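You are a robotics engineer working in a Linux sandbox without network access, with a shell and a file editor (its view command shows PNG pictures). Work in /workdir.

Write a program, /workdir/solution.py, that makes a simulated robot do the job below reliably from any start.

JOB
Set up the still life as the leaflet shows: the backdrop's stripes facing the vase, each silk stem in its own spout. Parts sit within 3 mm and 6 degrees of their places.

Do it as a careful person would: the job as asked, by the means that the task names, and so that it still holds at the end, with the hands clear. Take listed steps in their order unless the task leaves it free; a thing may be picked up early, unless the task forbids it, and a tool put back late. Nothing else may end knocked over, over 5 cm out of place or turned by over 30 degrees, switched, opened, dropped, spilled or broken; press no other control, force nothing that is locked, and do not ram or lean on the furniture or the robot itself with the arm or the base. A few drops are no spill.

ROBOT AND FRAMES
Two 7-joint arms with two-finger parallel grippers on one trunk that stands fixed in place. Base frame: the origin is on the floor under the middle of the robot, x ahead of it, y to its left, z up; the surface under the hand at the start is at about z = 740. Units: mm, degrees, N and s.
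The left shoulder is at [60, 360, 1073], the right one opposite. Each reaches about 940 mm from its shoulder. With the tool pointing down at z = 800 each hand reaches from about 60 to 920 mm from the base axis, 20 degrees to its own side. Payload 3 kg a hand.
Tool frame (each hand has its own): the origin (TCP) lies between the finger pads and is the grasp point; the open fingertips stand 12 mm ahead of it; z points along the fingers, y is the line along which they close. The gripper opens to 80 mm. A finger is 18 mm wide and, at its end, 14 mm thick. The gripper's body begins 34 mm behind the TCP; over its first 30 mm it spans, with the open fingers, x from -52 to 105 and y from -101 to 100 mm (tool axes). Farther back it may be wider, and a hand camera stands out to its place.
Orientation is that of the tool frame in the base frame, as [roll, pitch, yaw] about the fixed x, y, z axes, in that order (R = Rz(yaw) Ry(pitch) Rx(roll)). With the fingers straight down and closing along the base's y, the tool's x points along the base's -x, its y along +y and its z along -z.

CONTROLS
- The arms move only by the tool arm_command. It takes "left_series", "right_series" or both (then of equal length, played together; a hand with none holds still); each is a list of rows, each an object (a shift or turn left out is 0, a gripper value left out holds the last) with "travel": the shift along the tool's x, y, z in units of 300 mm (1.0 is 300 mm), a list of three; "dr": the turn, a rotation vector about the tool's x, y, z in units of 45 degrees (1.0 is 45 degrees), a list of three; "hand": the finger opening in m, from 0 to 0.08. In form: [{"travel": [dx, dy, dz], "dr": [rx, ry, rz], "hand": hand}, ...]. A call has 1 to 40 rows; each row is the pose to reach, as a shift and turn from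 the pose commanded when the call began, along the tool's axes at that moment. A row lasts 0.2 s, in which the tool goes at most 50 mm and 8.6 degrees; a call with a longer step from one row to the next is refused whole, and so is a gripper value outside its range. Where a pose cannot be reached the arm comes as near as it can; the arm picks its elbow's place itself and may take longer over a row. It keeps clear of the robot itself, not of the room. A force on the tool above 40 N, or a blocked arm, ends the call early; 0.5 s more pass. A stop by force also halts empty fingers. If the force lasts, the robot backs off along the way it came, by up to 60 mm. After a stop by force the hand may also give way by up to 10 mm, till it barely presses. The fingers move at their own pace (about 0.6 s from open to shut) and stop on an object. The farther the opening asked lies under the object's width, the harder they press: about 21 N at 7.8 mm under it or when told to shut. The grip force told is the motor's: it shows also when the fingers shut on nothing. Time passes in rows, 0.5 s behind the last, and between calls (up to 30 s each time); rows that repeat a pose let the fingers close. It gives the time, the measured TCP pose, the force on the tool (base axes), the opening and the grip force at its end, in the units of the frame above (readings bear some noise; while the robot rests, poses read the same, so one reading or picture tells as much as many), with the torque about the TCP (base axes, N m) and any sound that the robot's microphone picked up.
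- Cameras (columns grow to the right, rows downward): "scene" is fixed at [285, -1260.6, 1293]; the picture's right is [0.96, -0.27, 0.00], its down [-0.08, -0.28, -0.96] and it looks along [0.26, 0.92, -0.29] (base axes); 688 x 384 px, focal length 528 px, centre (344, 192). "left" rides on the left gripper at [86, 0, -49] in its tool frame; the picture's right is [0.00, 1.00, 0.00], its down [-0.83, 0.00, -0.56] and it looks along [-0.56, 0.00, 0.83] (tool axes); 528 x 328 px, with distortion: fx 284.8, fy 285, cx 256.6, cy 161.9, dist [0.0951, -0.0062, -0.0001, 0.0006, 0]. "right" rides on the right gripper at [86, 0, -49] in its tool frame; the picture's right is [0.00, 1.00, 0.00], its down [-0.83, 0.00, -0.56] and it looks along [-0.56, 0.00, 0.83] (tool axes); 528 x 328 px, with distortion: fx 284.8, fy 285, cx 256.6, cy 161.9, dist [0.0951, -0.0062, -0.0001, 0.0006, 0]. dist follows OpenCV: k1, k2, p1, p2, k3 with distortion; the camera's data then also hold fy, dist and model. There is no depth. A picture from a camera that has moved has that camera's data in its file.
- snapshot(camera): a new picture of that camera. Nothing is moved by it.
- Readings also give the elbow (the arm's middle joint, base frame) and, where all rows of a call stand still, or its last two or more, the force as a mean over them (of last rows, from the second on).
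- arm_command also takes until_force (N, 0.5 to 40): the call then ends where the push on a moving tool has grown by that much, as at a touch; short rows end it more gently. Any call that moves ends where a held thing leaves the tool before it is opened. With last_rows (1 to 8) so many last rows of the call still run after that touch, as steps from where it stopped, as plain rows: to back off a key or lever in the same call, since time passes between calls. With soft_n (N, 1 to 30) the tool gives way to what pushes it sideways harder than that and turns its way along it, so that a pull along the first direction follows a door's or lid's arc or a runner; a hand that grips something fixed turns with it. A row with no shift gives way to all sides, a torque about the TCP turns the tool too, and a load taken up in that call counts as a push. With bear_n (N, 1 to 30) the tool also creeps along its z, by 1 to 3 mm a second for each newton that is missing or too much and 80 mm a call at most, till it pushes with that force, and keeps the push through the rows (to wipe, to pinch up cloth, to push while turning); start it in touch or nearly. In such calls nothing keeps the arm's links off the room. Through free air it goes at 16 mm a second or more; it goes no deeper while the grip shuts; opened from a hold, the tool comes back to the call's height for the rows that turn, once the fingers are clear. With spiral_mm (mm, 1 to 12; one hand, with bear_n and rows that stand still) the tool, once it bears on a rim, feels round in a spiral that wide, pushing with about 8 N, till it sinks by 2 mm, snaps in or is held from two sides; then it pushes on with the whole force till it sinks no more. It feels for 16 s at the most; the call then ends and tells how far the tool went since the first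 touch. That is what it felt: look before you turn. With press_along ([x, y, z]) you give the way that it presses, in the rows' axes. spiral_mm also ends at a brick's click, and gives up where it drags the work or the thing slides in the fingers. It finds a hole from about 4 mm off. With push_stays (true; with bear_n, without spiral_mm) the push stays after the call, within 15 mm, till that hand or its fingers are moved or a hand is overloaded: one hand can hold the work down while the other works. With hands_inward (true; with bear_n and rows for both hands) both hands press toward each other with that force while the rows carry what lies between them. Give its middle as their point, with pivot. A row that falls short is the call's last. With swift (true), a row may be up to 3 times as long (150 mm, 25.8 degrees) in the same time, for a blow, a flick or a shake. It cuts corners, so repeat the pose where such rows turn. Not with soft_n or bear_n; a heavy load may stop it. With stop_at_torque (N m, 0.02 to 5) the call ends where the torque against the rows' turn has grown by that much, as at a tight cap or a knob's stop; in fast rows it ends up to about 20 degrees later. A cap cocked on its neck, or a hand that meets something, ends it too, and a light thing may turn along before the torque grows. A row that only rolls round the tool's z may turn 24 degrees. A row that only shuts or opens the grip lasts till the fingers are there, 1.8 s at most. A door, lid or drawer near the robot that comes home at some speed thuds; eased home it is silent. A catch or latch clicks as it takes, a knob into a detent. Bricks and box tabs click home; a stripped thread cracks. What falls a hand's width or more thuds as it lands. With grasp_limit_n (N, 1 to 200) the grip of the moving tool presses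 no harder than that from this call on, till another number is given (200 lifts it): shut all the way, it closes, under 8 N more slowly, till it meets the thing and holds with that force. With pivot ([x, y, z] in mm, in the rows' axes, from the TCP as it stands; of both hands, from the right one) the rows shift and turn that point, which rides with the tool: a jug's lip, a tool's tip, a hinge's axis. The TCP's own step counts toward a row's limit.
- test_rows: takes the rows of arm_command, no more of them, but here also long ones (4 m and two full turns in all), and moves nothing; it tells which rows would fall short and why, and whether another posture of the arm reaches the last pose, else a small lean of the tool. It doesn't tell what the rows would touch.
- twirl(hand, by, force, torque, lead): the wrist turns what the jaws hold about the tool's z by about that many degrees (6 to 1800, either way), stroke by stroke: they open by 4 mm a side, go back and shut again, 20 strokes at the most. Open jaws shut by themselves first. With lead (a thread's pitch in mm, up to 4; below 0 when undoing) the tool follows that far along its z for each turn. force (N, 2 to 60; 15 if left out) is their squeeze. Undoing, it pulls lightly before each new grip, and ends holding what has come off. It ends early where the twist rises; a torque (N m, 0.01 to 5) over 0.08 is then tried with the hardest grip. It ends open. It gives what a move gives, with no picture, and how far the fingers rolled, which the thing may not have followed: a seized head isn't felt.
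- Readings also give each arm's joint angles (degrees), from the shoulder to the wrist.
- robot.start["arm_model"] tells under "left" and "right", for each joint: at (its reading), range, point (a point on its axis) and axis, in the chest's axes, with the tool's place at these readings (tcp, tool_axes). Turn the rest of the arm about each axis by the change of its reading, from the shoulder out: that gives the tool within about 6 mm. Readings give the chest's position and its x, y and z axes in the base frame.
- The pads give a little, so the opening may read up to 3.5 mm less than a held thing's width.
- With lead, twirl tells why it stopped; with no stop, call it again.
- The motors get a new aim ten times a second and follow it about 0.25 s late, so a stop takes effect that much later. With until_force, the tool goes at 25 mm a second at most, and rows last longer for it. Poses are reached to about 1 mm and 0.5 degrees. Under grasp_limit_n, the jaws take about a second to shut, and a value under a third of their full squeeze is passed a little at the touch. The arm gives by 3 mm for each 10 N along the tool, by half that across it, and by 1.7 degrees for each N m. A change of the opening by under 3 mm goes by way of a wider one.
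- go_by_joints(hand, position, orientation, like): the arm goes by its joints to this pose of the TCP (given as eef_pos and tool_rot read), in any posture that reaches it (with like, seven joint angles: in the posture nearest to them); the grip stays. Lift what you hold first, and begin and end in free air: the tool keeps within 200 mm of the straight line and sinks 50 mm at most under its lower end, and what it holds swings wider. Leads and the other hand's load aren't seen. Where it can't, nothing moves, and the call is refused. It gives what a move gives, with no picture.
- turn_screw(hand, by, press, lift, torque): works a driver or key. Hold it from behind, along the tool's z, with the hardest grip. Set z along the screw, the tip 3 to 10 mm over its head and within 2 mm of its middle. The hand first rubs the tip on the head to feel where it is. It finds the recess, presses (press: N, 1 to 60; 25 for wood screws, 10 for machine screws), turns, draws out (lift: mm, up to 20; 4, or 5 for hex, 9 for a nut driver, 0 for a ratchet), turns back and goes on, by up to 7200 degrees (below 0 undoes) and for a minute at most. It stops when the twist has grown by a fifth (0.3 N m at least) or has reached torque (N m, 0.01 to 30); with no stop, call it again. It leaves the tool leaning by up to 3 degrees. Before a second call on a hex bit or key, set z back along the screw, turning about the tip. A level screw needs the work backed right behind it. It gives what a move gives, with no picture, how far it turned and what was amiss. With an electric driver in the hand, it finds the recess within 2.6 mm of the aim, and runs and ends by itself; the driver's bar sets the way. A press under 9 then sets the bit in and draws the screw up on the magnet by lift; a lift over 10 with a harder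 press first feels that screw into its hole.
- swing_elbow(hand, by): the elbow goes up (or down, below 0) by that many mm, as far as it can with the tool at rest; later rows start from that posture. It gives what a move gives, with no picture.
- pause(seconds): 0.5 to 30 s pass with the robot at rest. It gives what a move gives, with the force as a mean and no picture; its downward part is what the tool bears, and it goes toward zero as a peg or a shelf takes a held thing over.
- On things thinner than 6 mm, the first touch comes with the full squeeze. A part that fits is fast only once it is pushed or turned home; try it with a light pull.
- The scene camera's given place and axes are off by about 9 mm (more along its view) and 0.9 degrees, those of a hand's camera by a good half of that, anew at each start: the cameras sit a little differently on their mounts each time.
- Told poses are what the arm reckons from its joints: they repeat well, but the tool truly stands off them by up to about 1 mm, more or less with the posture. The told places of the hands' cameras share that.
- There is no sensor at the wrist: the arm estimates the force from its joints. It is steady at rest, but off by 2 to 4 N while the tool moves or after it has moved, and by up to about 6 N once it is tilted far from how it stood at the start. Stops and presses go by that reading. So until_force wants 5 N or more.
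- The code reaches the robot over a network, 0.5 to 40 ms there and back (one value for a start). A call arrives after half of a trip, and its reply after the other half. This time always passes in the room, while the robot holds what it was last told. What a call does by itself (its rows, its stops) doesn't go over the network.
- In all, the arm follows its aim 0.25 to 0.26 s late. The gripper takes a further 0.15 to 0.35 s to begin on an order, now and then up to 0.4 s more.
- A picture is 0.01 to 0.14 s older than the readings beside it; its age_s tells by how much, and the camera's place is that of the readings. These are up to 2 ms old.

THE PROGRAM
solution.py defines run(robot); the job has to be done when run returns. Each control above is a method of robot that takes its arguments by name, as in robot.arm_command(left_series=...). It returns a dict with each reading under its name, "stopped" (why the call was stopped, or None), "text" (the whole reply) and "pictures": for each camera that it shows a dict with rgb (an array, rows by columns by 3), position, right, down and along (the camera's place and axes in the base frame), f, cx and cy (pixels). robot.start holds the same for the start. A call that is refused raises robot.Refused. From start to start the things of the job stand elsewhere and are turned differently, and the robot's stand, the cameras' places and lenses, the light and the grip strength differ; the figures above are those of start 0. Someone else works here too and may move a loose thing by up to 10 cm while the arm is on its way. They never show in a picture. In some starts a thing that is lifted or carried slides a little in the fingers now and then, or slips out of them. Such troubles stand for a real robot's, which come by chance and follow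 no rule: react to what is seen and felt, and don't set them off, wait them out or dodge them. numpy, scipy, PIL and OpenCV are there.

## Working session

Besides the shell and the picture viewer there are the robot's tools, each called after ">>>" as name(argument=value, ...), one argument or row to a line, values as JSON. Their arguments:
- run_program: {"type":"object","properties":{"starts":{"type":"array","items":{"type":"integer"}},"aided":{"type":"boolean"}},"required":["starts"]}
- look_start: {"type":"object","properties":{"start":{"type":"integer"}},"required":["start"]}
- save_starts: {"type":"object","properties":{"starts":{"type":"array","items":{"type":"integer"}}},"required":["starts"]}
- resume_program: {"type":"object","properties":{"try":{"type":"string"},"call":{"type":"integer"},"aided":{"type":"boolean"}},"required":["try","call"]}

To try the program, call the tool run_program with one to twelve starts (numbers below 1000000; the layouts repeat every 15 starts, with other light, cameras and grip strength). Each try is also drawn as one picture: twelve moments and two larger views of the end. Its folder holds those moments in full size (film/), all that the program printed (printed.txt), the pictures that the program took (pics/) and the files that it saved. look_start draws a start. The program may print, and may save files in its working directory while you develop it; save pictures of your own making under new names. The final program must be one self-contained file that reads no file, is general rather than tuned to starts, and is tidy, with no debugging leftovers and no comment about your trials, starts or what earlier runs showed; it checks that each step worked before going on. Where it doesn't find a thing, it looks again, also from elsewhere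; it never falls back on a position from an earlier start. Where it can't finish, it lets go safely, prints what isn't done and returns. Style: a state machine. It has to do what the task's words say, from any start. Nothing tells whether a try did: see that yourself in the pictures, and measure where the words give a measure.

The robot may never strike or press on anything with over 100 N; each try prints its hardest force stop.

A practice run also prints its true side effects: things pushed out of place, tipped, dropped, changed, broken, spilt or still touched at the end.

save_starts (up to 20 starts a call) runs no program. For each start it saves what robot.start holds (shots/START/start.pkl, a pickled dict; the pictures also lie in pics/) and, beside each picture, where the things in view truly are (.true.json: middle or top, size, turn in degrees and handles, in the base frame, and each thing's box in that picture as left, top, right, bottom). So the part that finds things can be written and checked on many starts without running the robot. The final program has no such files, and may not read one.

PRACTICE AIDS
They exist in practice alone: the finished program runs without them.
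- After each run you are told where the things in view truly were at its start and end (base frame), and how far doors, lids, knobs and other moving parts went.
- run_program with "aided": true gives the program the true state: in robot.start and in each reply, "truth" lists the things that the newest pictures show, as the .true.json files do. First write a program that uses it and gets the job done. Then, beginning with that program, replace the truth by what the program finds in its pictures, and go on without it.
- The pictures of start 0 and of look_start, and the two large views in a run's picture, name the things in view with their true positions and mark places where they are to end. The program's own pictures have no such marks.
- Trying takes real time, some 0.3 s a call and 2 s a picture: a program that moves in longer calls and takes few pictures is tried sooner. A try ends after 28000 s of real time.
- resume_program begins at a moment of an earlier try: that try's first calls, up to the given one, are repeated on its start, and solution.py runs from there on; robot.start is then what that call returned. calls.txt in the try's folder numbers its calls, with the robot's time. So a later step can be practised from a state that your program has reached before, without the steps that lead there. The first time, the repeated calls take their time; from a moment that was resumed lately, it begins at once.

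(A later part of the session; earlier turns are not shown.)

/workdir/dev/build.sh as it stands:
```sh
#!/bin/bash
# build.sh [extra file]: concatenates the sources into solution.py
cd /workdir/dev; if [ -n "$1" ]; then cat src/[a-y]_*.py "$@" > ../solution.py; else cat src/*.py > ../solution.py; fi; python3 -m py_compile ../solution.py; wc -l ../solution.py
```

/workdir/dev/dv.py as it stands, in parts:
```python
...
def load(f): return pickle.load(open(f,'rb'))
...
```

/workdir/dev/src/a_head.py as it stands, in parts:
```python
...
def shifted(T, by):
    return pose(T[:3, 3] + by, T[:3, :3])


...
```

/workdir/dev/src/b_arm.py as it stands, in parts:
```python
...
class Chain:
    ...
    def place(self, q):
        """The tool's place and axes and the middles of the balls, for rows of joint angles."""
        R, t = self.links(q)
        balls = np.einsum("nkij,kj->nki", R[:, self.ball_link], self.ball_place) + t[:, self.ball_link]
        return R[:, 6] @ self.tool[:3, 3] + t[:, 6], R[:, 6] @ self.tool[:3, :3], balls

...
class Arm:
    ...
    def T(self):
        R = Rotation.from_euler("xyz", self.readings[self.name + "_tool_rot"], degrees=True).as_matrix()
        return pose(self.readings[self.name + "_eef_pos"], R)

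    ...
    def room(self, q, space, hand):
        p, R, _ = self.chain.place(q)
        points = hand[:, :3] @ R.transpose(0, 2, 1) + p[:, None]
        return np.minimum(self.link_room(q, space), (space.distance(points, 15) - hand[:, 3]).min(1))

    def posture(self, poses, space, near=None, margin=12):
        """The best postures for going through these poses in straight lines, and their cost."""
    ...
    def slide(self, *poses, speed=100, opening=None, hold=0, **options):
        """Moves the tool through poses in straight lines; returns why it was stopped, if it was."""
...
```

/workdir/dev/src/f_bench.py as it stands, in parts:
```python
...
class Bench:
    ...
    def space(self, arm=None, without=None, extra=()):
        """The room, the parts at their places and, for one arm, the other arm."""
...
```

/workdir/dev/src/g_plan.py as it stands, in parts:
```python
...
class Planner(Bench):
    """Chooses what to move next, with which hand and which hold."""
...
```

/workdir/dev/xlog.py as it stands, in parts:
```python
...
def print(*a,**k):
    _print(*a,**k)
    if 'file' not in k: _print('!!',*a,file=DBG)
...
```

View /workdir/runs/016_start223/film.png

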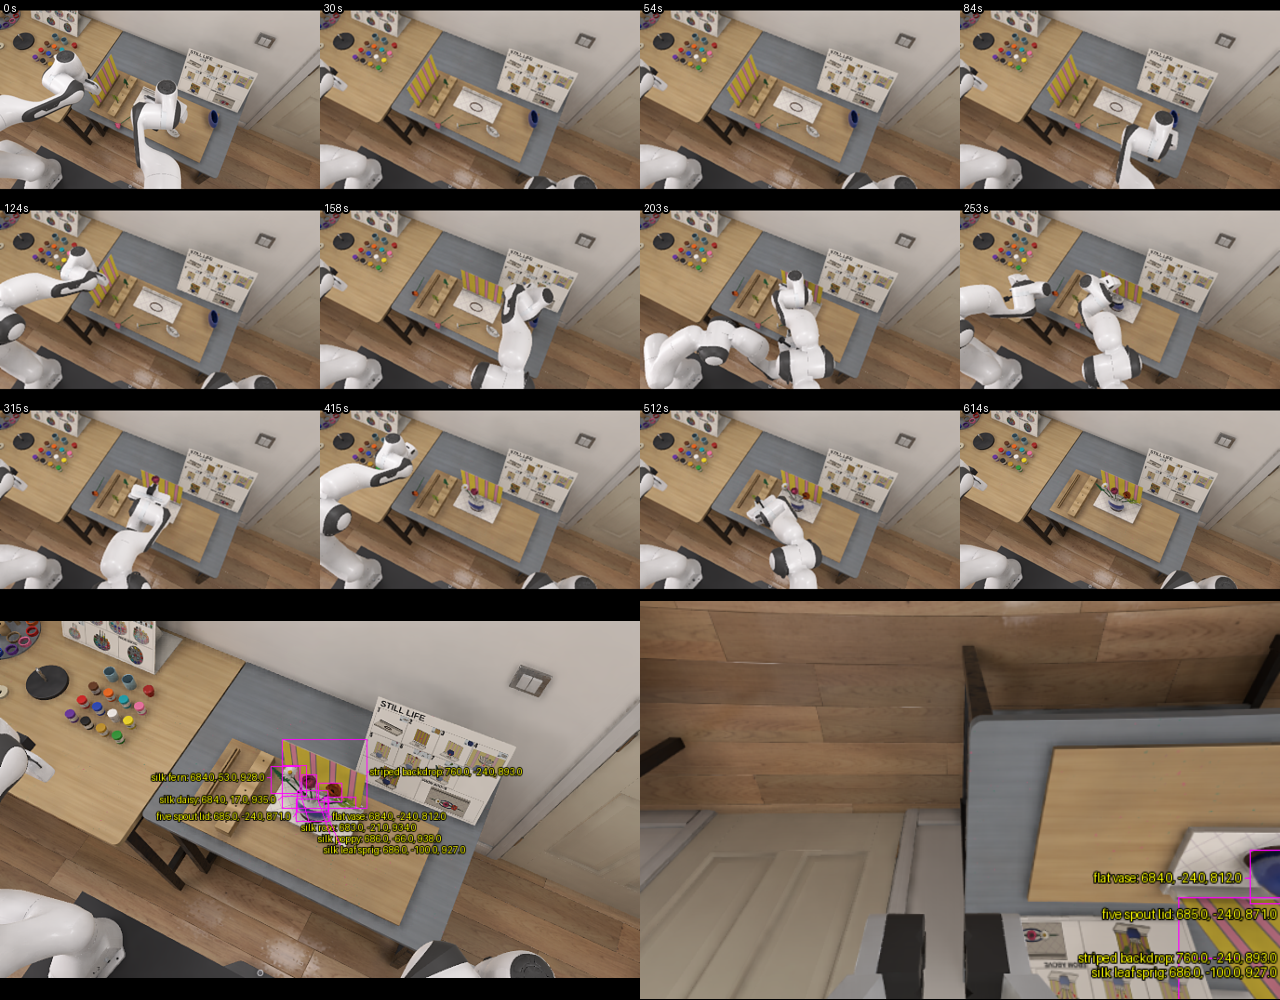

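```bash
cd /workdir/runs/016_start223; grep -v ' view ' debug.txt | cut -c1-150 | awk '/inspect_part.*rose/{f=1} f' | grep -v 'fit#.* rod ' | head -120
```

```text
inspect_part #185 t280 r379 cpu23 rose right seat c158 o11 hold[-8.9  0.  73.6] z[ 0.98  0.   -0.17]
  . fit#53 rose v[52, 53] sh0.98 met[106, 102] d[-0.  -0.7 -2.2] r[ 0.  -0.1 -0. ] [-123.4  110.2  -13.6] z[-0.91  0.42  0.04] y[-0.42 -0.91  0.  ]
  . fit#54 rose v[52, 53] sh0.98 met[106, 102] d[-0.1 -0.   1. ] r[-0. -0. -0.] [-123.4  110.2  -13.5] z[-0.91  0.42  0.04] y[-0.42 -0.91  0.  ]
fetch #195 t294 r393 cpu24 rose right seat c157 o11 hold[-8.9  0.  73.6] z[ 0.98  0.   -0.17]
  . #196 cmd right rows5 op11.5 F[-1.6, -0.5, -1.0] M[-0.05, 0.03, 0.0]  
  . fit#55 rose v[54] sh0.99 met[105] d[-0.8  0.2 -0.4] r[ 0.1 -0.5 -0. ] [-123.1  109.8  -12.7] z[-0.91  0.42  0.05] y[-0.42 -0.91  0.  ]
  . fit#56 rose v[54] sh0.98 met[105] d[-0.3  0.   0. ] r[ 0.   0.2 -0. ] [-123.1  109.7  -12.4] z[-0.91  0.42  0.05] y[-0.42 -0.91  0.  ]
grasp #200 t300 r401 cpu24 
  . #201 cmd right rows4 op11.5 F[-1.5, -0.7, 0.5] M[0.16, 0.05, -0.1]  
  . #202 cmd right rows9 op11.5 F[-1.5, -1.4, -0.5] M[0.35, 0.16, -0.03]  
  . #203 cmd right rows5 op3.1 F[-2.1, -1.8, 3.9] M[0.14, 0.16, 0.1]  
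  . #204 cmd right rows6 op3.4 F[-1.4, -1.6, -0.9] M[0.04, -0.01, 0.04]  
carry #204 t308 r410 cpu24 rose right seat c157 o11 hold[-10.4  -0.1  74. ] z[ 0.98 -0.01 -0.18]
  . REFUSED go_by_joints it found no way there; nothing moved
align #209 t316 r423 cpu24 
  . fit#57 lid v[55, 56, 57] sh0.83 met[122, 184, 0] d[-0.7  0.1 -0. ] r[-0.  -0.   0.2] [-22.    0.8  80.5] z[0. 0. 1.] y[-0.01  1.   -0.  ]
  . fit#58 rose v[55, 56] sh0.88 met[78, 56] d[ 0.7 -0.2 -0.3] r[1.1 1.9 0. ] [-20.8   0.5 156.3] z[ 0.04 -0.02  1.  ] y[-0.11  0.99  0.02]
  . fit#59 rose v[55, 56] sh0.90 met[84, 54] d[-0.1  0.2  0. ] r[ 0.4  0.3 -0. ] [-21.    0.7 155.4] z[ 0.04 -0.02  1.  ] y[-0.11  0.99  0.03]
  . #220 cmd right rows10 op3.6 F[-0.4, -0.6, -0.1] M[0.02, -0.01, -0.07]  
  . fit#60 lid v[58, 59] sh0.83 met[179, 14] d[-0. -0. -0.] r[-0. -0.  0.] [-22.    0.8  80.5] z[0. 0. 1.] y[-0.01  1.   -0.  ]
  . fit#61 rose v[58, 55] sh0.92 met[51, 84] d[-0.1  0.2  0.2] r[ 0.4  0.2 -0. ] [-22.1   1.  132.1] z[ 0.01 -0.    1.  ] y[-0.11  0.99  0.  ]
  . fit#62 rose v[58, 55] sh0.92 met[51, 84] d[-0.1  0.2  0.1] r[ 0.2  0.2 -0. ] [-22.2   1.2 132.2] z[ 0.01 -0.01  1.  ] y[-0.11  0.99  0.01]
insert #222 t332 r454 cpu26 rose right seat c157 o11 hold[-14.1   2.4  74.4] z[ 0.99 -0.01 -0.13]
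  . #223 cmd right rows24 op3.6 F[-1.5, -1.4, 1.6] M[-0.02, -0.21, 0.08]  
  . #224 cmd right rows5 op10.6 F[-0.9, -1.3, -0.7] M[0.01, -0.08, 0.02]  
  . #225 cmd right rows5 op10.6 F[-0.6, -0.4, -0.1] M[-0.03, 0.01, -0.06]  
check #225 t340 r467 cpu26 
  . fit#63 lid v[60, 61] sh0.77 met[158, 109] d[ 0. -0. -0.] r[-0. -0. -0.] [-22.    0.8  80.5] z[0. 0. 1.] y[-0.01  1.   -0.  ]
  . fit#64 rose_seated v[60, 61] sh1.00 met[0, 70] d[-1.2 -0.5  0.9] r[-3.2 -1.8 -0. ] [-22.3  -0.   99.4] z[-0.04  0.05  1.  ] y[-0.11  0.99 -0.05]
choose #228 t341 r471 cpu26 
  . place rose [-22.3  -0.   99.4] z[-0.04  0.05  1.  ] y[-0.11  0.99 -0.05] SEATED [2.  3.6]
inspect_part #228 t341 r471 cpu27 daisy left seat c93 o11 hold[-4.9  0.  72.9] z[ 0.98  0.   -0.17]
  . fit#65 daisy v[62, 63] sh0.99 met[136, 132] d[ 1.3 -0.5  0.7] r[-0.1 -0.1 -0. ] [-100.1  -66.6  -13.5] z[-0.6   0.78  0.15] y[-0.79 -0.61 -0.  ]
  . fit#66 daisy v[62, 63] sh0.99 met[136, 132] d[ 0.1 -0.1  0.1] r[-0. -0. -0.] [-100.1  -66.5  -13.5] z[-0.6   0.78  0.15] y[-0.79 -0.61 -0.  ]
fetch #238 t361 r495 cpu28 daisy left seat c97 o11 hold[-7.4  0.  73.3] z[ 0.98  0.   -0.17]
  . #239 cmd left rows5 op10.9 F[0.6, -0.4, 0.1] M[0.16, 0.08, 0.01]  
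  . fit#67 daisy v[64] sh0.98 met[131] d[-0.7  0.2  0.4] r[-0.  -0.6 -0. ] [-100.5  -66.5  -12.9] z[-0.6   0.78  0.16] y[-0.79 -0.57 -0.21]
  . fit#68 daisy v[64] sh0.99 met[130] d[-0.4  0.   0. ] r[ 0.   0.2 -0. ] [-100.6  -66.6  -12.5] z[-0.6   0.78  0.15] y[-0.79 -0.57 -0.21]
grasp #244 t370 r506 cpu28 
  . #245 cmd left rows4 op10.9 F[-0.3, -0.4, 0.1] M[0.09, -0.08, -0.07]  
  . #246 cmd left rows9 op10.9 F[-0.2, -0.5, 1.1] M[0.15, 0.0, 0.07]  
  . #247 cmd left rows5 op3.4 F[0.3, -0.6, 0.7] M[0.19, 0.03, 0.15]  
  . #248 cmd left rows6 op3.4 F[0.4, 0.7, -1.1] M[0.06, -0.11, 0.03]  
carry #248 t377 r516 cpu28 daisy left seat c97 o11 hold[-7.3 -0.4 72.7] z[ 0.99 -0.   -0.17]
  . REFUSED go_by_joints it found no way there; nothing moved
align #252 t383 r525 cpu28 
  . fit#69 lid v[65, 66, 67] sh0.71 met[103, 90, 0] d[ 0.3 -0.3  0. ] r[ 0.  -0.  -0.6] [-21.6   0.5  80.5] z[0. 0. 1.] y[ 0.  1. -0.]
  . fit#70 daisy v[65, 66] sh0.84 met[65, 78] d[0.7 0.5 0.7] r[-0.3  0.5 -0. ] [-22.7  34.2 154.4] z[0.01 0.31 0.95] y[-0.01  0.95 -0.31]
  . fit#71 daisy v[65, 66] sh0.84 met[63, 77] d[0.2 0.3 2. ] r[ 0.  -0.1  0. ] [-22.5  34.5 154.3] z[0.01 0.31 0.95] y[-0.01  0.95 -0.31]
  . #261 cmd left rows10 op3.4 F[-1.7, 0.8, 0.7] M[0.11, -0.01, -0.25]  
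  . fit#72 lid v[68, 69] sh0.72 met[86, 19] d[ 0. -0. -0.] r[ 0. -0.  0.] [-21.6   0.5  80.5] z[0. 0. 1.] y[ 0.  1. -0.]
  . fit#73 daisy v[68, 65] sh0.79 met[94, 53] d[ 0.2  0.2 -0. ] r[-0.4  0.1  0. ] [-21.2  25.4 130.7] z[-0.01  0.32  0.95] y[ 0.    0.95 -0.32]
  . fit#74 daisy v[68, 65] sh0.79 met[94, 53] d[0. 0. 1.] r[ 0. -0.  0.] [-21.2  25.4 130.7] z[-0.01  0.32  0.95] y[ 0.    0.95 -0.32]
insert #263 t396 r548 cpu30 daisy left seat c97 o11 hold[-9. -2. 72.] z[ 0.99 -0.   -0.16]
  . #264 cmd left rows24 op3.4 F[-1.9, 2.2, 3.3] M[0.15, -0.12, -0.21]  
  . #265 cmd left rows5 op11.5 F[-1.0, 1.2, -0.5] M[0.08, -0.12, -0.17]  
  . #266 cmd left rows6 op11.5 F[-0.4, -0.8, -1.2] M[0.11, -0.24, -0.05]  
check #266 t405 r563 cpu30 
  . fit#75 lid v[70, 71] sh0.70 met[84, 106] d[-0. -0.  0.] r[-0.  0.  0.] [-21.6   0.5  80.5] z[0. 0. 1.] y[ 0.  1. -0.]
  . fit#76 daisy_seated v[70, 71] sh0.86 met[76, 79] d[ 0.4 -0.9  0. ] r[-3.2 -2.5 -0. ] [-21.7  14.8  99.4] z[-0.04  0.36  0.93] y[ 0.    0.93 -0.36]
choose #269 t406 r567 cpu30 
  . place daisy [-21.7  14.8  99.4] z[-0.04  0.36  0.93] y[ 0.    0.93 -0.36] SEATED [1.7 3.9]
inspect_part #269 t406 r568 cpu30 poppy left seat c137 o11 hold[-8.5  0.  75.1] z[ 0.94  0.   -0.34]
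  . fit#77 poppy v[72, 73] sh0.99 met[124, 126] d[-4.2 -0.1  0.6] r[-0.1  0.2 -0. ] [ 32.2 424.5 -25.3] z[-0.98 -0.15  0.15] y[ 0.16 -0.99 -0.  ]
  . fit#78 poppy v[72, 73] sh0.99 met[124, 126] d[-0.2 -0.   0. ] r[ 0.  0. -0.] [ 32.2 424.5 -25.1] z[-0.98 -0.15  0.15] y[ 0.16 -0.99 -0.  ]
fetch #278 t424 r592 cpu31 poppy left seat c128 o11 hold[-4.9  0.  72.9] z[ 0.98  0.   -0.17]
  . #279 cmd left rows5 op11.5 F[1.0, -0.1, -0.2] M[-0.01, 0.17, -0.04]  
  . fit#79 poppy v[74] sh0.92 met[115] d[-0.9 -0.1 -0.4] r[-0.  -0.6 -0. ] [ 32.6 424.8 -24.4] z[-0.98 -0.15  0.16] y[ 0.17 -0.98  0.1 ]
  . fit#80 poppy v[74] sh0.93 met[113] d[-0.5  0.   0. ] r[ 0.   0.2 -0. ] [ 32.7 424.8 -23.9] z[-0.98 -0.15  0.15] y[ 0.17 -0.98  0.1 ]
grasp #282 t434 r604 cpu31 
  . #283 cmd left rows4 op11.5 F[0.7, -0.6, 0.6] M[0.14, -0.03, 0.02]  
  . #284 cmd left rows10 op11.5 F[0.5, -0.6, -0.4] M[0.09, 0.07, -0.02]  
  . #285 cmd left rows5 op3.6 F[1.2, -0.8, 0.9] M[0.11, 0.2, -0.03]  
  . #286 cmd left rows6 op3.6 F[-0.3, -1.0, -0.8] M[0.12, -0.03, 0.01]  
carry #286 t441 r615 cpu31 poppy left seat c128 o11 hold[-5.2 -0.5 72.9] z[ 0.99  0.   -0.17]
align #290 t453 r635 cpu32 
  . fit#81 lid v[75, 76, 77] sh0.68 met[99, 113, 0] d[ 0.1 -0.2  0. ] r[0.  0.  0.2] [-21.6   0.3  80.5] z[0. 0. 1.] y[-0.  1. -0.]
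  . fit#82 poppy v[75, 76] sh0.69 met[78, 32] d[-5.4  1.2 -0.1] r[0.8 6.2 0. ] [-27.1 -30.9 153.8] z[ 0.11 -0.31  0.94] y[-0.1   0.94  0.32]
  . fit#83 poppy v[75, 76] sh0.77 met[88, 32] d[-1.  -0.9  0.1] r[-0.6  0.6  0. ] [-28.  -31.9 153.7] z[ 0.12 -0.3   0.95] y[-0.1   0.94  0.31]
  . #302 cmd left rows10 op3.6 F[-1.9, 1.3, -0.7] M[0.29, -0.22, -0.28]  
  . fit#84 lid v[78, 79] sh0.84 met[74, 19] d[-0. -0. -0.] r[ 0. -0. -0.] [-21.6   0.3  80.5] z[0. 0. 1.] y[-0.  1. -0.]
  . fit#85 poppy v[78, 75] sh0.69 met[24, 78] d[-0.1  0.3  0.1] r[0.  0.1 0. ] [-22.1 -24.2 130.6] z[ 0.01 -0.31  0.95] y[-0.11  0.94  0.31]
  . fit#86 poppy v[78, 75] sh0.69 met[24, 78] d[ 0.1  0.2 -0. ] r[ 0.1 -0.   0. ] [-22.  -24.  130.7] z[ 0.01 -0.31  0.95] y[-0.11  0.94  0.31]
insert #304 t471 r667 cpu33 poppy left seat c128 o11 hold[-7.4 -1.  72.4] z[ 1.    0.   -0.05]
  . #305 cmd left rows23 op3.6 F[-1.4, 1.0, 2.6] M[0.25, -0.13, -0.21]  
  . #306 cmd left rows5 op10.6 F[-1.5, 0.7, -0.5] M[0.19, -0.19, -0.17]  
  . #307 cmd left rows5 op10.6 F[0.1, 1.9, -0.1] M[0.14, -0.19, -0.24]  
check #307 t479 r684 cpu33 
  . fit#87 lid v[80, 81] sh0.67 met[2, 115] d[ 0. -0. -0.] r[-0.  0. -0.] [-21.6   0.3  80.5] z[0. 0. 1.] y[-0.  1. -0.]
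  . fit#88 poppy_seated v[81] sh0.98 met[80] d[-0.7  0.6 -0. ] r[ 2.7 -0.8  0. ] [-21.6 -14.2  99.6] z[-0.01 -0.35  0.94] y[-0.11  0.93  0.35]
choose #310 t480 r687 cpu34 
  . place poppy [-21.6 -14.2  99.6] z[-0.01 -0.35  0.94] y[-0.11  0.93  0.35] SEATED [1.9 2.8]
inspect_part #310 t480 r688 cpu34 sprig right seat c158 o11 hold[-1.2 -2.6 60.9] z[ 0.4   0.87 -0.29]
  . fit#89 sprig_seated v[82, 83] sh0.60 met[80, 81] d[ 2.7 -0.7 -0.4] r[-0.5 -1.1 -1. ] [-107.2  224.4   -8.8] z[-0.05  0.01  1.  ] y[ 0.04  1.   -0.
fetch #319 t496 r709 cpu35 sprig right seat c165 o11 hold[-1.2 -2.6 60.9] z[ 0.4   0.87 -0.29]
  . #320 cmd right rows5 op10.6 F[-1.1, -1.5, -0.7] M[0.17, 0.14, 0.03]  
  . fit#90 sprig_seated v[84] sh0.43 met[71] d[-0.3  0.2 -0.5] r[0.1 0.2 1.5] [-107.5  224.6   -9.3] z[-0.04  0.01  1.  ] y[ 0.01  1.   -0.01]
grasp #324 t506 r722 cpu35 
  . #325 cmd right rows4 op10.6 F[1.1, 0.2, 2.1] M[-0.22, 0.12, -0.12]  
  . #326 cmd right rows10 op10.6 F[0.6, 0.9, 2.3] M[-0.24, -0.01, 0.05]  
  . #327 cmd right rows5 op3.9 F[0.6, 0.3, 1.4] M[-0.06, 0.06, 0.09]  
  . #328 cmd right rows6 op3.9 F[0.4, 1.5, 2.3] M[-0.32, 0.0, -0.05]  
carry #328 t513 r734 cpu35 sprig right seat c165 o11 hold[-1.  -2.6 60.8] z[ 0.4   0.87 -0.29]
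align #332 t520 r747 cpu35 
  . fit#91 lid v[85, 86, 87] sh0.74 met[154, 115, 0] d[-0.   0.1 -0. ] r[-0.   0.   0.7] [-21.6   0.5  80.5] z[0. 0. 1.] y[-0.01  1.   -0.  ]
  . fit#92 sprig v[85, 86] sh0.64 met[120, 61] d[-2.  -1.5  3.8] r[-0.8  1.4  8.4] [-23.2 -64.8 148. ] z[ 0.03 -0.57  0.82] y[-0.15  0.81  0.57]
  . fit#93 sprig v[85, 86] sh0.62 met[104, 61] d[ 0.1 -0.2  4.7] r[-0.2 -0.3  2.1] [-23.1 -64.2 146.9] z[ 0.02 -0.57  0.82] y[-0.18  0.8   0.56]
  . #343 cmd right rows12 op3.9 F[1.9, -1.0, 2.8] M[-0.2, -0.05, 0.21]  
  . fit#95 lid v[88, 89] sh0.81 met[116, 0] d[-0.  0. -0.] r[-0.  0.  0.] [-21.6   0.5  80.5] z[0. 0. 1.] y[-0.01  1.   -0.  ]
  . fit#96 sprig v[88, 85] sh0.55 met[69, 115] d[ 0.3 -0.1  0.4] r[ 0.  -0.5 -1.3] [-20.7 -47.7 125.9] z[-0.   -0.59  0.81] y[0.01 0.81 0.59]
  . fit#97 sprig v[88, 85] sh0.57 met[76, 108] d[ 0.3 -0.2  3.4] r[-0.6 -1.   0.5] [-20.4 -46.9 124.5] z[-0.02 -0.58  0.82] y[0.   0.82 0.58]
  . #346 cmd right rows5 op3.9 F[2.6, 0.9, 2.5] M[-0.17, -0.06, 0.14]  
  . fit#99 lid v[90, 91] sh0.80 met[116, 0] d[-0.  0. -0.] r[-0.  0.  0.] [-21.6   0.5  80.5] z[0. 0. 1.] y[-0.01  1.   -0.  ]
  . fit#100 sprig v[90, 85] sh0.56 met[73, 117] d[-0.3  0.4  1.5] r[ 0.9  0.2 -0.4] [-21.1 -47.  127.1] z[ 0.01 -0.6   0.8 ] y[-0.01  0.8   0.6 ]
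  . fit#101 sprig v[90, 85] sh0.55 met[77, 103] d[ 0.3 -0.2  2.9] r[-0.7 -1.1  0.6] [-20.8 -45.8 125.3] z[-0.01 -0.59  0.8 ] y[-0.02  0.8   0.59]
  . #349 cmd right rows4 op3.9 F[1.0, 1.5, 3.3] M[-0.29, 0.07, -0.12]  
  . fit#103 lid v[92, 93] sh0.77 met[112, 0] d[-0.  0.  0.] r[-0.  0.  0.] [-21.6   0.5  80.5] z[0. 0. 1.] y[-0.01  1.   -0.  ]
  . fit#104 sprig v[92, 85] sh0.56 met[78, 104] d[-0.2  0.3  1.6] r[ 0.3 -0.6  0.2] [-20.6 -47.2 126.5] z[-0.   -0.59  0.81] y[-0.02  0.81  0.59]
  . fit#105 sprig v[92, 85] sh0.58 met[79, 106] d[0.  0.  2.9] r[-0.  -0.1  0.1] [-20.6 -47.1 126.4] z[-0.   -0.59  0.81] y[-0.02  0.81  0.59]
insert #351 t540 r798 cpu38 sprig right seat c165 o11 hold[ 0.4 -3.2 61.6] z[ 0.55  0.79 -0.26]
```

```bash
cd /workdir/runs/; cat > /workdir/dev/lg <<'E'
#!/bin/bash
# lg RUN from-pattern lines [width]
awk -v p="$2" '$0~p{f=1} f' /workdir/runs/*$1/debug.txt | grep -v 'fit#.* rod ' | sed 's/  */ /g; s/\[ /[/g; s/ \]/]/g; s/stopped in row/STOP row/; s/the force on the tool changed by as much as was asked.*//' | head -$3 | cut -c1-${4:-130}
E
chmod +x /workdir/dev/lg; L=/workdir/dev/lg; $L 016_start212 'inspect_part.*backdrop' 100 | grep -v ' view '
```

```text
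inspect_part #67 t90 r116 cpu12 backdrop left seat c120 o22 hold[0. 60. 228.] z[0. -0.42 -0.91]
 . fit#29 backdrop v[20, 21] sh0.70 met[201, 182] d[-1.3 -2.7 1.2] r[-0.4 -0.3 -0.1] [-47.6 333.9 -13.8] z[-0. 0.04 1.] y[-1. -0. 
fetch #74 t114 r138 cpu12 backdrop left seat c117 o22 hold[0. 60. 228.] z[0. -0.42 -0.91]
 . #75 cmd left rows5 op21.4 F[1.9, 3.2, -0.8] M[-0.22, 0.14, 0.13] 
 . fit#30 backdrop v[22] sh0.80 met[45] d[0.9 0.3 -0.6] r[-0.2 0.2 -0.4] [-47.9 334.7 -14.5] z[-0.01 0.04 1.] y[-1. 0.01 -0.01]
grasp #78 t122 r147 cpu12 
 . #79 cmd left rows6 op21.4 F[0.7, -0.5, -0.9] M[0.05, -0.02, -0.01] 
 . #80 cmd left rows9 op21.4 F[2.3, -1.5, -2.4] M[0.09, 0.08, 0.09] 
 . #81 cmd left rows5 op2.9 F[2.0, -1.4, -1.7] M[-0.05, 0.13, 0.15] 
 . #82 cmd left rows6 op2.9 F[2.0, 0.6, -2.4] M[-0.05, 0.12, -0.11] 
carry #82 t130 r159 cpu12 backdrop left seat c117 o22 hold[-0.4 60.1 228.4] z[0. -0.43 -0.9]
align #85 t136 r170 cpu12 
 . fit#31 stage v[23, 24, 25] sh0.86 met[281, 252, 126] d[-0. 0. -0.] r[0. -0. -0.] [-0. 0. -0.] z[-0. -0. 1.] y[0. 1. 0.]
 . fit#32 backdrop v[23, 24, 25] sh0.89 met[146, 62, 0] d[-0.6 1.5 -1.9] r[0.5 -0.1 0.7] [57. -1.5 56.] z[0. 0.03 1.] y[-0.01 1. -
 . #94 cmd left rows9 op2.9 F[-1.2, -2.9, -3.1] M[0.4, -0.28, 0.05] 
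 . fit#33 stage v[26, 27] sh0.79 met[250, 143] d[0. 0. -0.] r[0. -0. -0.] [0. 0. -0.] z[-0. -0. 1.] y[0. 1. 0.]
 . fit#34 backdrop v[26, 27, 23] sh0.88 met[70, 0, 142] d[0.1 0.1 -0.1] r[-0. 0. 0.] [57.5 -2.5 33.1] z[0. 0.03 1.] y[-0. 1. -0.03
insert #96 t150 r200 cpu15 backdrop left seat c117 o22 hold[1. 60.4 229.9] z[-0. -0.43 -0.9]
 . #97 cmd left rows29 op2.9 F[0.2, -2.9, -0.2] M[0.33, -0.15, -0.06] STOP row 20 (left hand): 
!! insert: the backdrop does not go in: STOP row 20 (left hand): 
recover #97 t155 r208 cpu15 
 . #98 cmd left rows6 op2.9 F[1.1, -2.1, -3.1] M[0.27, -0.11, 0.01] 
carry #98 t156 r212 cpu15 backdrop left seat c117 o22 hold[1. 60.4 229.9] z[-0. -0.43 -0.9]
align #100 t161 r218 cpu15 
 . fit#35 stage v[28, 29, 30] sh0.87 met[283, 255, 125] d[-0. 0. -0.] r[0. -0. -0.] [-0. 0. -0.] z[-0. -0. 1.] y[0. 1. 0.]
 . fit#36 backdrop v[28, 29, 30] sh0.90 met[140, 58, 0] d[-0.1 0.1 -0.6] r[-0. -0. -0.] [57. -3.2 57.9] z[0. 0.04 1.] y[0. 1. -0.0
 . #109 cmd left rows10 op2.9 F[-1.9, -1.5, -2.7] M[0.23, -0.25, 0.07] 
 . fit#37 stage v[31, 32] sh0.79 met[250, 140] d[0. 0. -0.] r[0. -0. -0.] [0. 0. -0.] z[-0. -0. 1.] y[0. 1. 0.]
 . fit#38 backdrop v[31, 32, 28] sh0.88 met[71, 0, 139] d[-0. -0. 0.] r[-0.1 0.1 -0.] [59.2 -3.9 34.] z[-0. 0.04 1.] y[-0. 1. -0.0
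 . #112 cmd left rows4 op2.9 F[0.2, -2.5, -0.7] M[0.43, -0.04, -0.07] 
 . fit#39 stage v[33, 34] sh0.80 met[250, 145] d[-0. 0. -0.] r[0. -0. -0.] [-0. 0. -0.] z[-0. -0. 1.] y[0. 1. 0.]
 . fit#40 backdrop v[33, 34, 28] sh0.89 met[70, 0, 138] d[0.2 0.1 -0.1] r[0. -0.1 0.1] [57.7 -1.8 33.] z[0. 0.03 1.] y[-0.01 1. -0
insert #114 t175 r246 cpu18 backdrop left seat c117 o22 hold[1.1 60.1 230.6] z[-0. -0.43 -0.9]
 . #115 cmd left rows29 op2.9 F[-1.3, -3.6, 0.8] M[0.52, -0.17, 0.13] STOP row 20 (left hand): 
!! insert: the backdrop does not go in: STOP row 20 (left hand): 
recover #115 t180 r255 cpu18 
 . #116 cmd left rows8 op2.9 F[-1.4, -0.9, -3.1] M[0.08, -0.2, -0.04] 
carry #116 t182 r259 cpu18 backdrop left seat c117 o22 hold[1.1 60.1 230.6] z[-0. -0.43 -0.9]
align #118 t186 r265 cpu18 
 . fit#41 stage v[35, 36, 37] sh0.91 met[281, 290, 126] d[-0. 0. -0.] r[0. -0. -0.] [-0. 0. -0.] z[-0. -0. 1.] y[0. 1. 0.]
 . fit#42 backdrop v[35, 36, 37] sh0.86 met[138, 58, 0] d[0. 0. 0.1] r[0.1 -0. 0.] [57.7 -3.6 58.6] z[0. 0.03 1.] y[-0. 1. -0.03]
 . #127 cmd left rows10 op2.9 F[-2.0, -3.1, -3.0] M[0.46, -0.36, 0.06] 
 . fit#43 stage v[38, 39] sh0.80 met[256, 140] d[0. 0. -0.] r[0. -0. -0.] [0. 0. -0.] z[-0. -0. 1.] y[0. 1. 0.]
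 . fit#44 backdrop v[38, 39, 35] sh0.88 met[66, 0, 135] d[0.1 0. -0.1] r[-0. 0. 0.1] [57.6 -2.7 33.] z[0. 0.03 1.] y[-0. 1. -0.03]
insert #129 t200 r293 cpu21 backdrop left seat c117 o22 hold[0.8 60.3 230.5] z[-0. -0.43 -0.9]
 . #130 cmd left rows29 op2.9 F[-1.7, -3.7, -1.8] M[0.46, -0.21, 0.28] 
 . #131 cmd left rows5 op21.8 F[-0.9, -1.9, -0.3] M[0.3, -0.23, -0.01] 
 . #132 cmd left rows5 op21.8 F[-1.4, -1.5, -1.6] M[0.16, -0.32, -0.05] 
check #132 t210 r312 cpu21 
 . fit#45 stage v[40, 41] sh0.73 met[202, 134] d[-0. 0. -0.] r[0. -0. -0.] [-0. 0. -0.] z[-0. -0. 1.] y[0. 1. 0.]
 . fit#46 backdrop v[40, 41] sh0.96 met[71, 0] d[0.2 -0.1 -0.] r[-0.4 -0.1 0.4] [58. -0.7 0.5] z[-0. 0.01 1.] y[-0.01 1. -0.01]
choose #135 t211 r315 cpu21 
 . place backdrop [58. -0.7 0.5] z[-0. 0.01 1.] y[-0.01 1. -0.01] SEATED [0.8 0.6]
inspect_part #135 t211 r315 cpu21 vase right seat c42 o12 hold[0. 0. 84.] z[-0. -0. -1.]
 . fit#47 vase v[42, 43] sh0.74 met[206, 194] d[2.2 0.4 0.5] r[-1.1 -1.1 0.] [14.5 -286.3 -16.5] z[-0.01 -0.01 1.] y[-1. 0.04 -0.]
 . fit#48 mouth v[42, 43] sh0.76 met[72, 73] d[0.1 -0. -0.2] r[0. -0. 0.3] [14.1 -287.3 -16.8] z[0. 0. 1.] y[-1. 0.03 0.]
fetch #142 t220 r326 cpu22 vase right seat c42 o12 hold[0. 0. 84.] z[-0. -0. -1.]
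 . #143 cmd right rows5 op11.4 F[-0.4, 0.6, 0.8] M[0.07, -0.16, -0.03] 
 . fit#49 vase v[44] sh0.04 met[12] d[0.2 0.7 -0.1] r[-1.4 0.1 1.9] [13.4 -287.1 -16.9] z[-0.02 0. 1.] y[-1. 0. -0.02]
!! the vase is not where it should be
search #147 t230 r335 cpu22 
choose #147 t230 r335 cpu22 
search #147 t230 r335 cpu22 
choose #175 t266 r380 cpu25 
search #175 t266 r380 cpu25 
```

View /workdir/runs/016_start212/film.png

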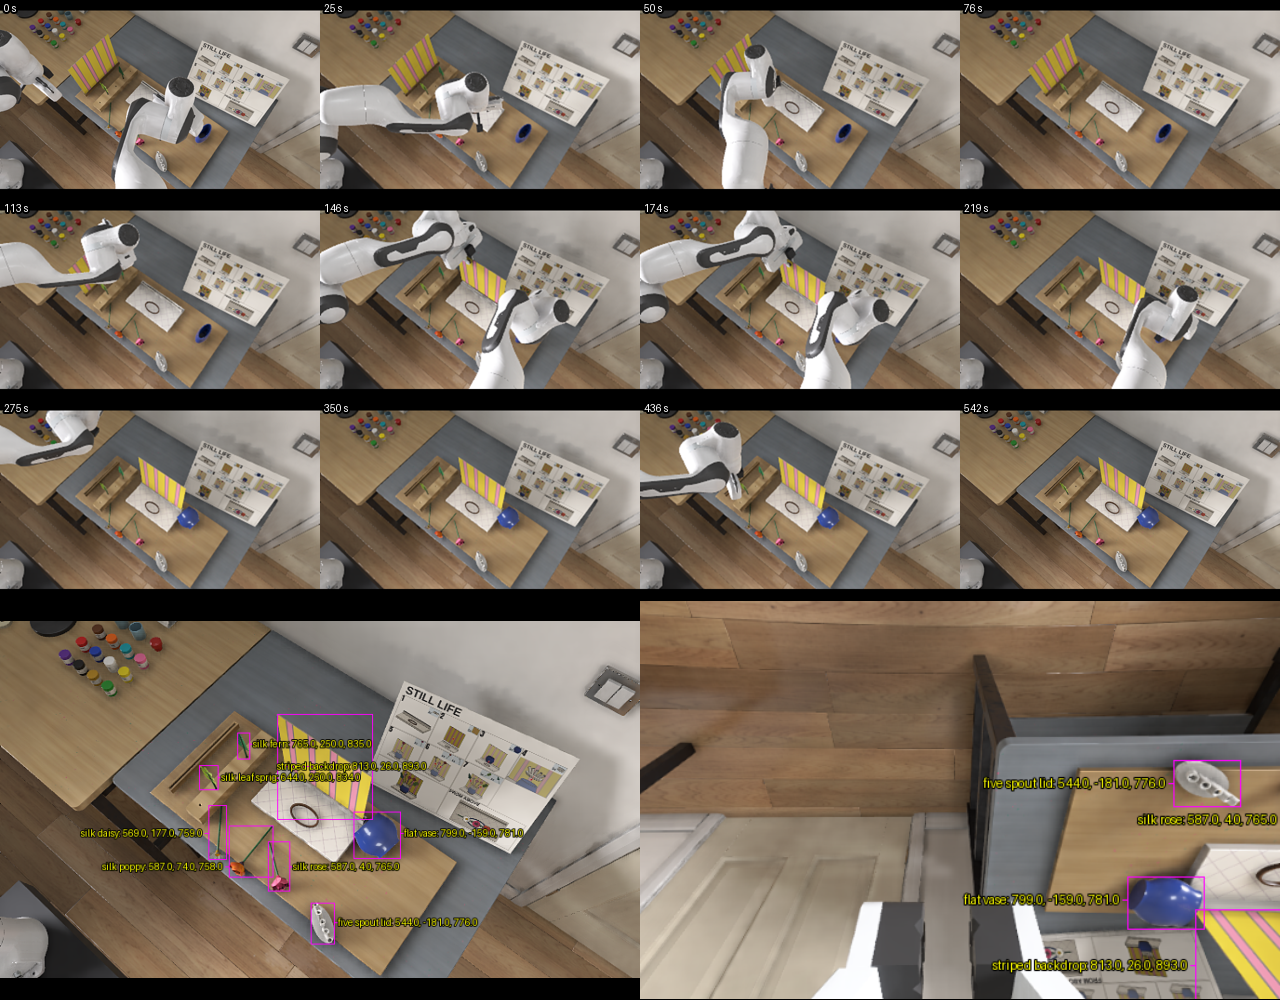

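```bash
cd /workdir/runs/016_start212; sed -n '134,148p' calls.txt | cut -c1-260; grep 'view 4[1-5] ' debug.txt; cd /workdir/dev; python3 ov.py 016_start212 1 0 2 v42 v43 v44 v45
```

```text
134 210.6 s pause
135 210.6 s snapshot
136 214.0 s go_by_joints
137 215.2 s go_by_joints
138 216.2 s pause
139 216.3 s snapshot
140 219.3 s go_by_joints
141 220.3 s pause
142 220.3 s snapshot
143 222.8 s arm_command
144 225.6 s go_by_joints
145 226.6 s pause
146 226.6 s snapshot
147 229.8 s go_by_joints
148 233.6 s go_by_joints
  . view 41 left az-91 el30 eye [ 63. 180. 287.]
  . view 42 right az76 el40 eye [ -19. -419.  187.]
  . view 43 right az2 el60 eye [ -70. -287.  227.]
  . view 44 right az90 el55 eye [  12. -363.  162.]
  . view 45 left az-43 el73 eye [ 23. 432. 387.]
```

View /tmp/o.png

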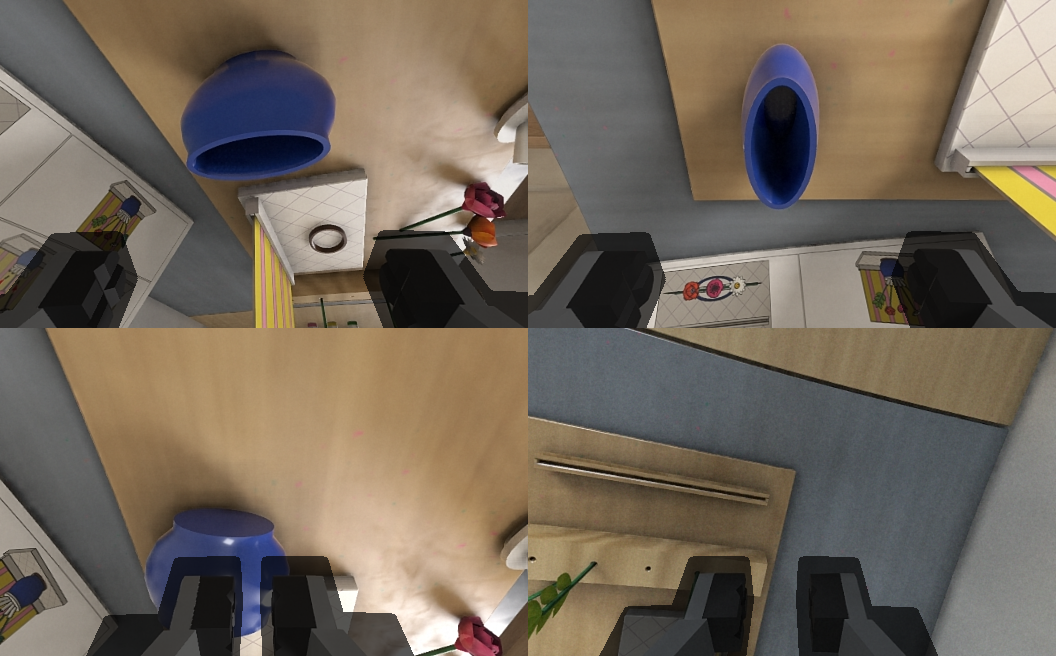

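```bash
cd /workdir/dev; cat > x8.py <<'E'


import pickle
np.set_printoptions(suppress=True,precision=1,linewidth=200)
def run(robot):
    st=pickle.load(open('/workdir/runs/016_start212/state135.pkl','rb')); robot.start['arm_model']=st['model']
    b=Planner(robot); b.stage,b.leaflet,b.places=st['stage'],st['leaflet'],st['places']; b.searching=False
    arm=b.arms['right']; goal=pickle.load(open('/workdir/runs/016_start212/v044.pkl','rb'))['tool']
    def tell(w):
        r=robot.snapshot(camera='right'); print(w,arm.T[:3,3],[(t['centre'],t['tilt']) for t in r['truth'] if 'vase' in t['name']])
    q0=arm.q; way=arm.posture([goal],b.space(arm)); print(q0,way[0][0])
    qs=np.linspace(q0,way[0][0],9); print(arm.chain.place(qs)[0][:,2], arm.room(qs,b.space(arm),arm.hand))
    tell('start')
    for dz in (70,45,20,0):
        print(arm.slide(shifted(goal,dz*Z),speed=50,hold=3)); tell(dz)
    robot.pause(seconds=3); tell('end')
E
./build.sh x8.py
```

```text
1976 ../solution.py
```

>>> resume_program(
  try="016_start212",
  call=143,
  aided=true,
)

```text
start 212: the program ran to its end; ended at 239 s after 11 calls; force stops 0; side effects: none; picture: runs/017_start212/film.png
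truly, at the start (base frame, mm): striped backdrop middle [705.0, 365.0, 877.0], turned 0.0 degrees; flat vase middle [769.0, -263.0, 796.0], turned 178.0 degrees; five spout lid middle [544.0, -181.0, 776.0], turned -120.0 degrees; silk fern middle [765.0, 250.0, 835.0], turned -90.0 degrees; silk daisy middle [569.0, 177.0, 759.0], turned -36.0 degrees; silk rose middle [587.0, 4.0, 765.0], turned -140.0 degrees; silk poppy middle [587.0, 74.0, 758.0], turned -179.0 degrees; silk leaf sprig middle [644.0, 250.0, 834.0], turned -90.0 degrees; still life stage middle [755.0, 25.0, 771.0], turned -90.0 degrees; still life board middle [705.0, 25.0, 766.0], turned -90.0 degrees; flower leaflet middle [1048.0, -229.0, 873.0], turned -83.0 degrees
truly, at the end (base frame, mm): striped backdrop middle [813.0, 26.0, 893.0], turned -90.0 degrees; flat vase middle [799.0, -159.0, 781.0], turned 170.0 degrees; five spout lid middle [544.0, -181.0, 776.0], turned -120.0 degrees; silk fern middle [765.0, 250.0, 835.0], turned -90.0 degrees; silk daisy middle [569.0, 177.0, 759.0], turned -36.0 degrees; silk rose middle [587.0, 4.0, 765.0], turned -140.0 degrees; silk poppy middle [587.0, 74.0, 758.0], turned -179.0 degrees; silk leaf sprig middle [644.0, 250.0, 834.0], turned -90.0 degrees; flower leaflet middle [1048.0, -229.0, 873.0], turned -83.0 degrees; still life stage middle [755.0, 25.0, 771.0], turned -90.0 degrees; still life board middle [705.0, 25.0, 766.0], turned -90.0 degrees
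[ 9.1 37.4 -1.7 82.1  1.9 64.7  7. ] [  7.5  41.7   0.5  84.8  -0.2  53.7 -80. ]
[943.9 936.4 928.9 921.5 914.1 906.7 899.4 892.1 884.9] [59.  63.4 55.4 48.8 44.2 41.8 41.9 41.3 33.9]
start [ 758.5 -262.6  944. ] [([769.0, -263.0, 796.0], 0)]
None
70 [ 770.4 -261.5  954.7] [([769.0, -263.0, 796.0], 0)]
None
45 [ 770.6 -261.3  928.8] [([769.0, -263.0, 796.0], 0)]
None
20 [ 770.4 -261.   904.7] [([769.0, -263.0, 796.0], 0)]
None
0 [ 769.9 -261.2  884.3] [([800.0, -160.0, 781.0], 78)]
end [ 769.9 -261.2  884.3] [([799.0, -159.0, 781.0], 78)]
```

```bash
cd /workdir/runs/; L=/workdir/dev/lg; grep -E '^(!!|inspect_part|carry|grasp)|place |go_by_joints|thud' 016_start214/debug.txt | sed 's/  */ /g' | cut -c1-150; echo; grep -E '^(!!|inspect_part|carry|grasp)|place .*poppy|go_by_joints|thud' 016_start211/debug.txt | sed 's/  */ /g' | grep -A3 -B1 poppy | cut -c1-150 | head -40
```

```text
 . place backdrop [-51.3 334.5 -17.4] z[0. 0.04 1. ] y[-1. 0. 0.] [352.3 90. ]
 . place vase [-179.9 -191.8 -16.1] z[ 0.02 -0.01 1. ] y[-0.65 0.76 0.02] [249. 40.9]
 . place lid [-155.7 -320.6 -14.2] z[-0.01 0.01 1. ] y[-0.94 -0.35 -0.01] 
 . place rose [-116.7 101.7 -11.2] z[-0.95 0.3 0.04] y[-0.3 -0.95 0. ] 
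 . place sprig [-110.3 223.4 -9. ] z[-0.03 0.01 1. ] y[ 0.02 1. -0.01] 
 . place fern [ 10.6 224.1 -13.6] z[-0.01 0. 1. ] y[ 0. 1. -0.] 
 . place poppy [174.5 305. -25.4] z[-0.96 -0.18 0.2 ] y[ 0.19 -0.98 0. ] 
 . place daisy [-33.8 380.1 -24.3] z[0.82 0.55 0.16] y[-0.56 0.83 -0. ] 
inspect_part #66 t87 r114 cpu13 poppy left ASIDE c134 o11 hold[-6.8 0. 38.5] z[ 0.98 0. -0.21]
!! the poppy is not where it should be
 . place poppy [173.6 304.6 -24.6] z[-0.96 -0.19 0.21] y[ 0.19 -0.98 0. ] 
inspect_part #112 t161 r203 cpu19 poppy left ASIDE c118 o11 hold[-6.8 0. 38.5] z[ 0.98 0. -0.21]
grasp #128 t190 r231 cpu21 
carry #132 t197 r239 cpu21 poppy left ASIDE c121 o11 hold[-6.7 -0.4 38.7] z[ 0.98 0. -0.2 ]
 . place poppy [-146.9 -109.7 -13. ] z[-0.01 0.99 0.13] y[-1. -0.01 0. ] 
inspect_part #144 t220 r271 cpu21 backdrop left seat c54 o22 hold[ 0. 0. 228.] z[ 0. 0. -1.]
grasp #154 t238 r290 cpu22 
carry #158 t246 r302 cpu22 backdrop left seat c59 o22 hold[ 0.4 0.3 228.3] z[ 0. -0. -1.]
!! insert: the backdrop does not go in: stopped in row 21 (left hand): the force on the tool changed by as much as was asked; the commanded pose now l
carry #175 t274 r356 cpu25 backdrop left seat c59 o22 hold[ 0.1 0.9 228.3] z[-0. -0. -1.]
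!! insert: the backdrop does not go in: stopped in row 23 (left hand): the force on the tool changed by as much as was asked; the commanded pose now l
carry #192 t303 r413 cpu28 backdrop left seat c59 o22 hold[ 0.8 0.9 228.3] z[-0.01 -0.01 -1. ]
 . place backdrop [57.6 0.9 -1.2] z[ 0.03 -0. 1. ] y[-0.01 1. 0. ] SEATED [1.6 1.5]
inspect_part #213 t336 r482 cpu32 vase right seat c44 o12 hold[ 0. 0. 84.] z[-0. -0. -1.]
grasp #225 t354 r506 cpu33 
carry #229 t366 r523 cpu33 vase right seat c42 o12 hold[ 0.1 0.1 83.6] z[-0. 0. -1.]
 . place vase [-22.2 -0. 0.1] z[0. 0. 1.] y[-0.03 1. -0. ] SEATED [0.2 1.5]
inspect_part #250 t395 r573 cpu36 lid right seat c45 o21 hold[ 0.6 45.6 41.8] z[ 0.35 -0.22 -0.91]
grasp #265 t416 r601 cpu37 
!! grasp: the lid does not come along: stopped in row 6 (right hand): the held thing left the tool; the commanded pose is now the measured one
!! the lid is not where it should be
 . place lid [-147.3 -320.5 -14.3] z[-0.01 -0. 1. ] y[-0.9 -0.43 -0.01] [356.9 66.2]
inspect_part #300 t463 r667 cpu39 lid right seat c46 o21 hold[ 0.6 45.6 41.8] z[ 0.35 -0.22 -0.91]
grasp #311 t480 r688 cpu40 
carry #315 t488 r700 cpu40 lid right seat c45 o21 hold[ 0.8 45.4 42. ] z[ 0.35 -0.22 -0.91]
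 . place lid [-22.4 -0. 80.5] z[0. 0. 1.] y[-0.02 1. -0. ] SEATED [0.1 0.3]
inspect_part #341 t525 r787 cpu45 rose left seat c148 o11 hold[-8.9 0. 52.6] z[ 0.98 0. -0.17]
grasp #357 t554 r827 cpu47 
carry #361 t561 r838 cpu47 rose left seat c164 o11 hold[-9.6 0.3 74. ] z[ 0.98 0. -0.18]
 . #362 go_by_joints stopped (left hand): the held thing left the tool; the commanded pose is now the measured one None
!! carry: the left arm was stopped on its way: stopped (left hand): the held thing left the tool; the commanded pose is now the measured one
!! the rose is not where it should be
!! Not in place: rose, daisy, poppy, sprig, fern

 . place poppy [-122.3 -0.8 -2.7] z[ 0.97 -0.18 0.16] y[ 0.18 0.98 -0. ] 
inspect_part #67 t88 r106 cpu11 backdrop left seat c71 o22 hold[ 0. 60. 228.] z[ 0. 0. -1.]
grasp #78 t118 r137 cpu12 
carry #82 t126 r148 cpu12 backdrop left seat c72 o22 hold[ 0. 60.6 228.3] z[-0. -0. -1.]
inspect_part #103 t158 r209 cpu16 poppy right ASIDE c59 o11 hold[-8.9 0. 59.6] z[ 0.98 0. -0.17]
grasp #114 t177 r228 cpu17 
!! grasp: the poppy does not come along: stopped in row 6 (right hand): the held thing left the tool; the commanded pose is now the measured one
!! the poppy is not where it should be
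 . place poppy [-120. 27.3 -12.1] z[ 0.65 -0.72 0.23] y[0.74 0.67 0. ] 
inspect_part #150 t225 r289 cpu19 poppy right ASIDE c88 o11 hold[-8.9 0. 73.6] z[ 0.98 0. -0.17]
grasp #160 t242 r307 cpu20 
carry #164 t249 r315 cpu20 poppy right ASIDE c94 o11 hold[-9. -0.3 67.7] z[ 0.94 -0. -0.33]
 . place poppy [ -47. -224.5 -12.7] z[-0.7 -0.71 0.12] y[ 0.71 -0.67 0.21] 
inspect_part #175 t268 r340 cpu20 vase right seat c34 o12 hold[ 0. 0. 84.] z[-0. -0. -1.]
grasp #185 t279 r353 cpu21 
carry #189 t290 r370 cpu21 vase right seat c37 o12 hold[-0.4 0.2 83.5] z[-0. 0.01 -1. ]
--
 . REFUSED go_by_joints it found no way there; nothing moved
inspect_part #364 t547 r799 cpu40 poppy right seat c99 o11 hold[-7. 0. 53.6] z[ 0.94 0. -0.34]
grasp #377 t568 r825 cpu41 
carry #381 t575 r837 cpu41 poppy right seat c101 o11 hold[-7.4 -0.4 60.6] z[ 0.94 0. -0.34]
 . #382 go_by_joints stopped (right hand): the held thing left the tool; the commanded pose is now the measured one None
!! carry: the right arm was stopped on its way: stopped (right hand): the held thing left the tool; the commanded pose is now the measured one
!! the poppy is not where it should be
 . place poppy [ -68.3 -163.4 -11.8] z[-0.17 -0.98 0.13] y[ 0.98 -0.17 0. ] [191.1 65. ]
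inspect_part #411 t613 r893 cpu43 poppy right seat c75 o11 hold[-4.9 0. 58.9] z[ 0.98 0. -0.17]
grasp #421 t630 r916 cpu44 
carry #425 t638 r927 cpu44 poppy right seat c77 o11 hold[-4.7 -0.4 58.8] z[ 0.99 -0.01 -0.17]
 . REFUSED go_by_joints it found no way there; nothing moved
 . REFUSED go_by_joints it found no way there; nothing moved
 . place poppy [-24. -13.1 99.8] z[-0.01 -0.37 0.93] y[0.12 0.92 0.36] SEATED [2.2 3.5]
inspect_part #450 t673 r998 cpu46 sprig right seat c152 o11 hold[-1.2 -2.6 60.9] z[ 0.4 0.87 -0.29]
grasp #465 t697 r1023 cpu47 
carry #469 t704 r1033 cpu47 sprig right seat c177 o11 hold[-1.1 -2.6 60.2] z[ 0.4 0.87 -0.3 ]
```

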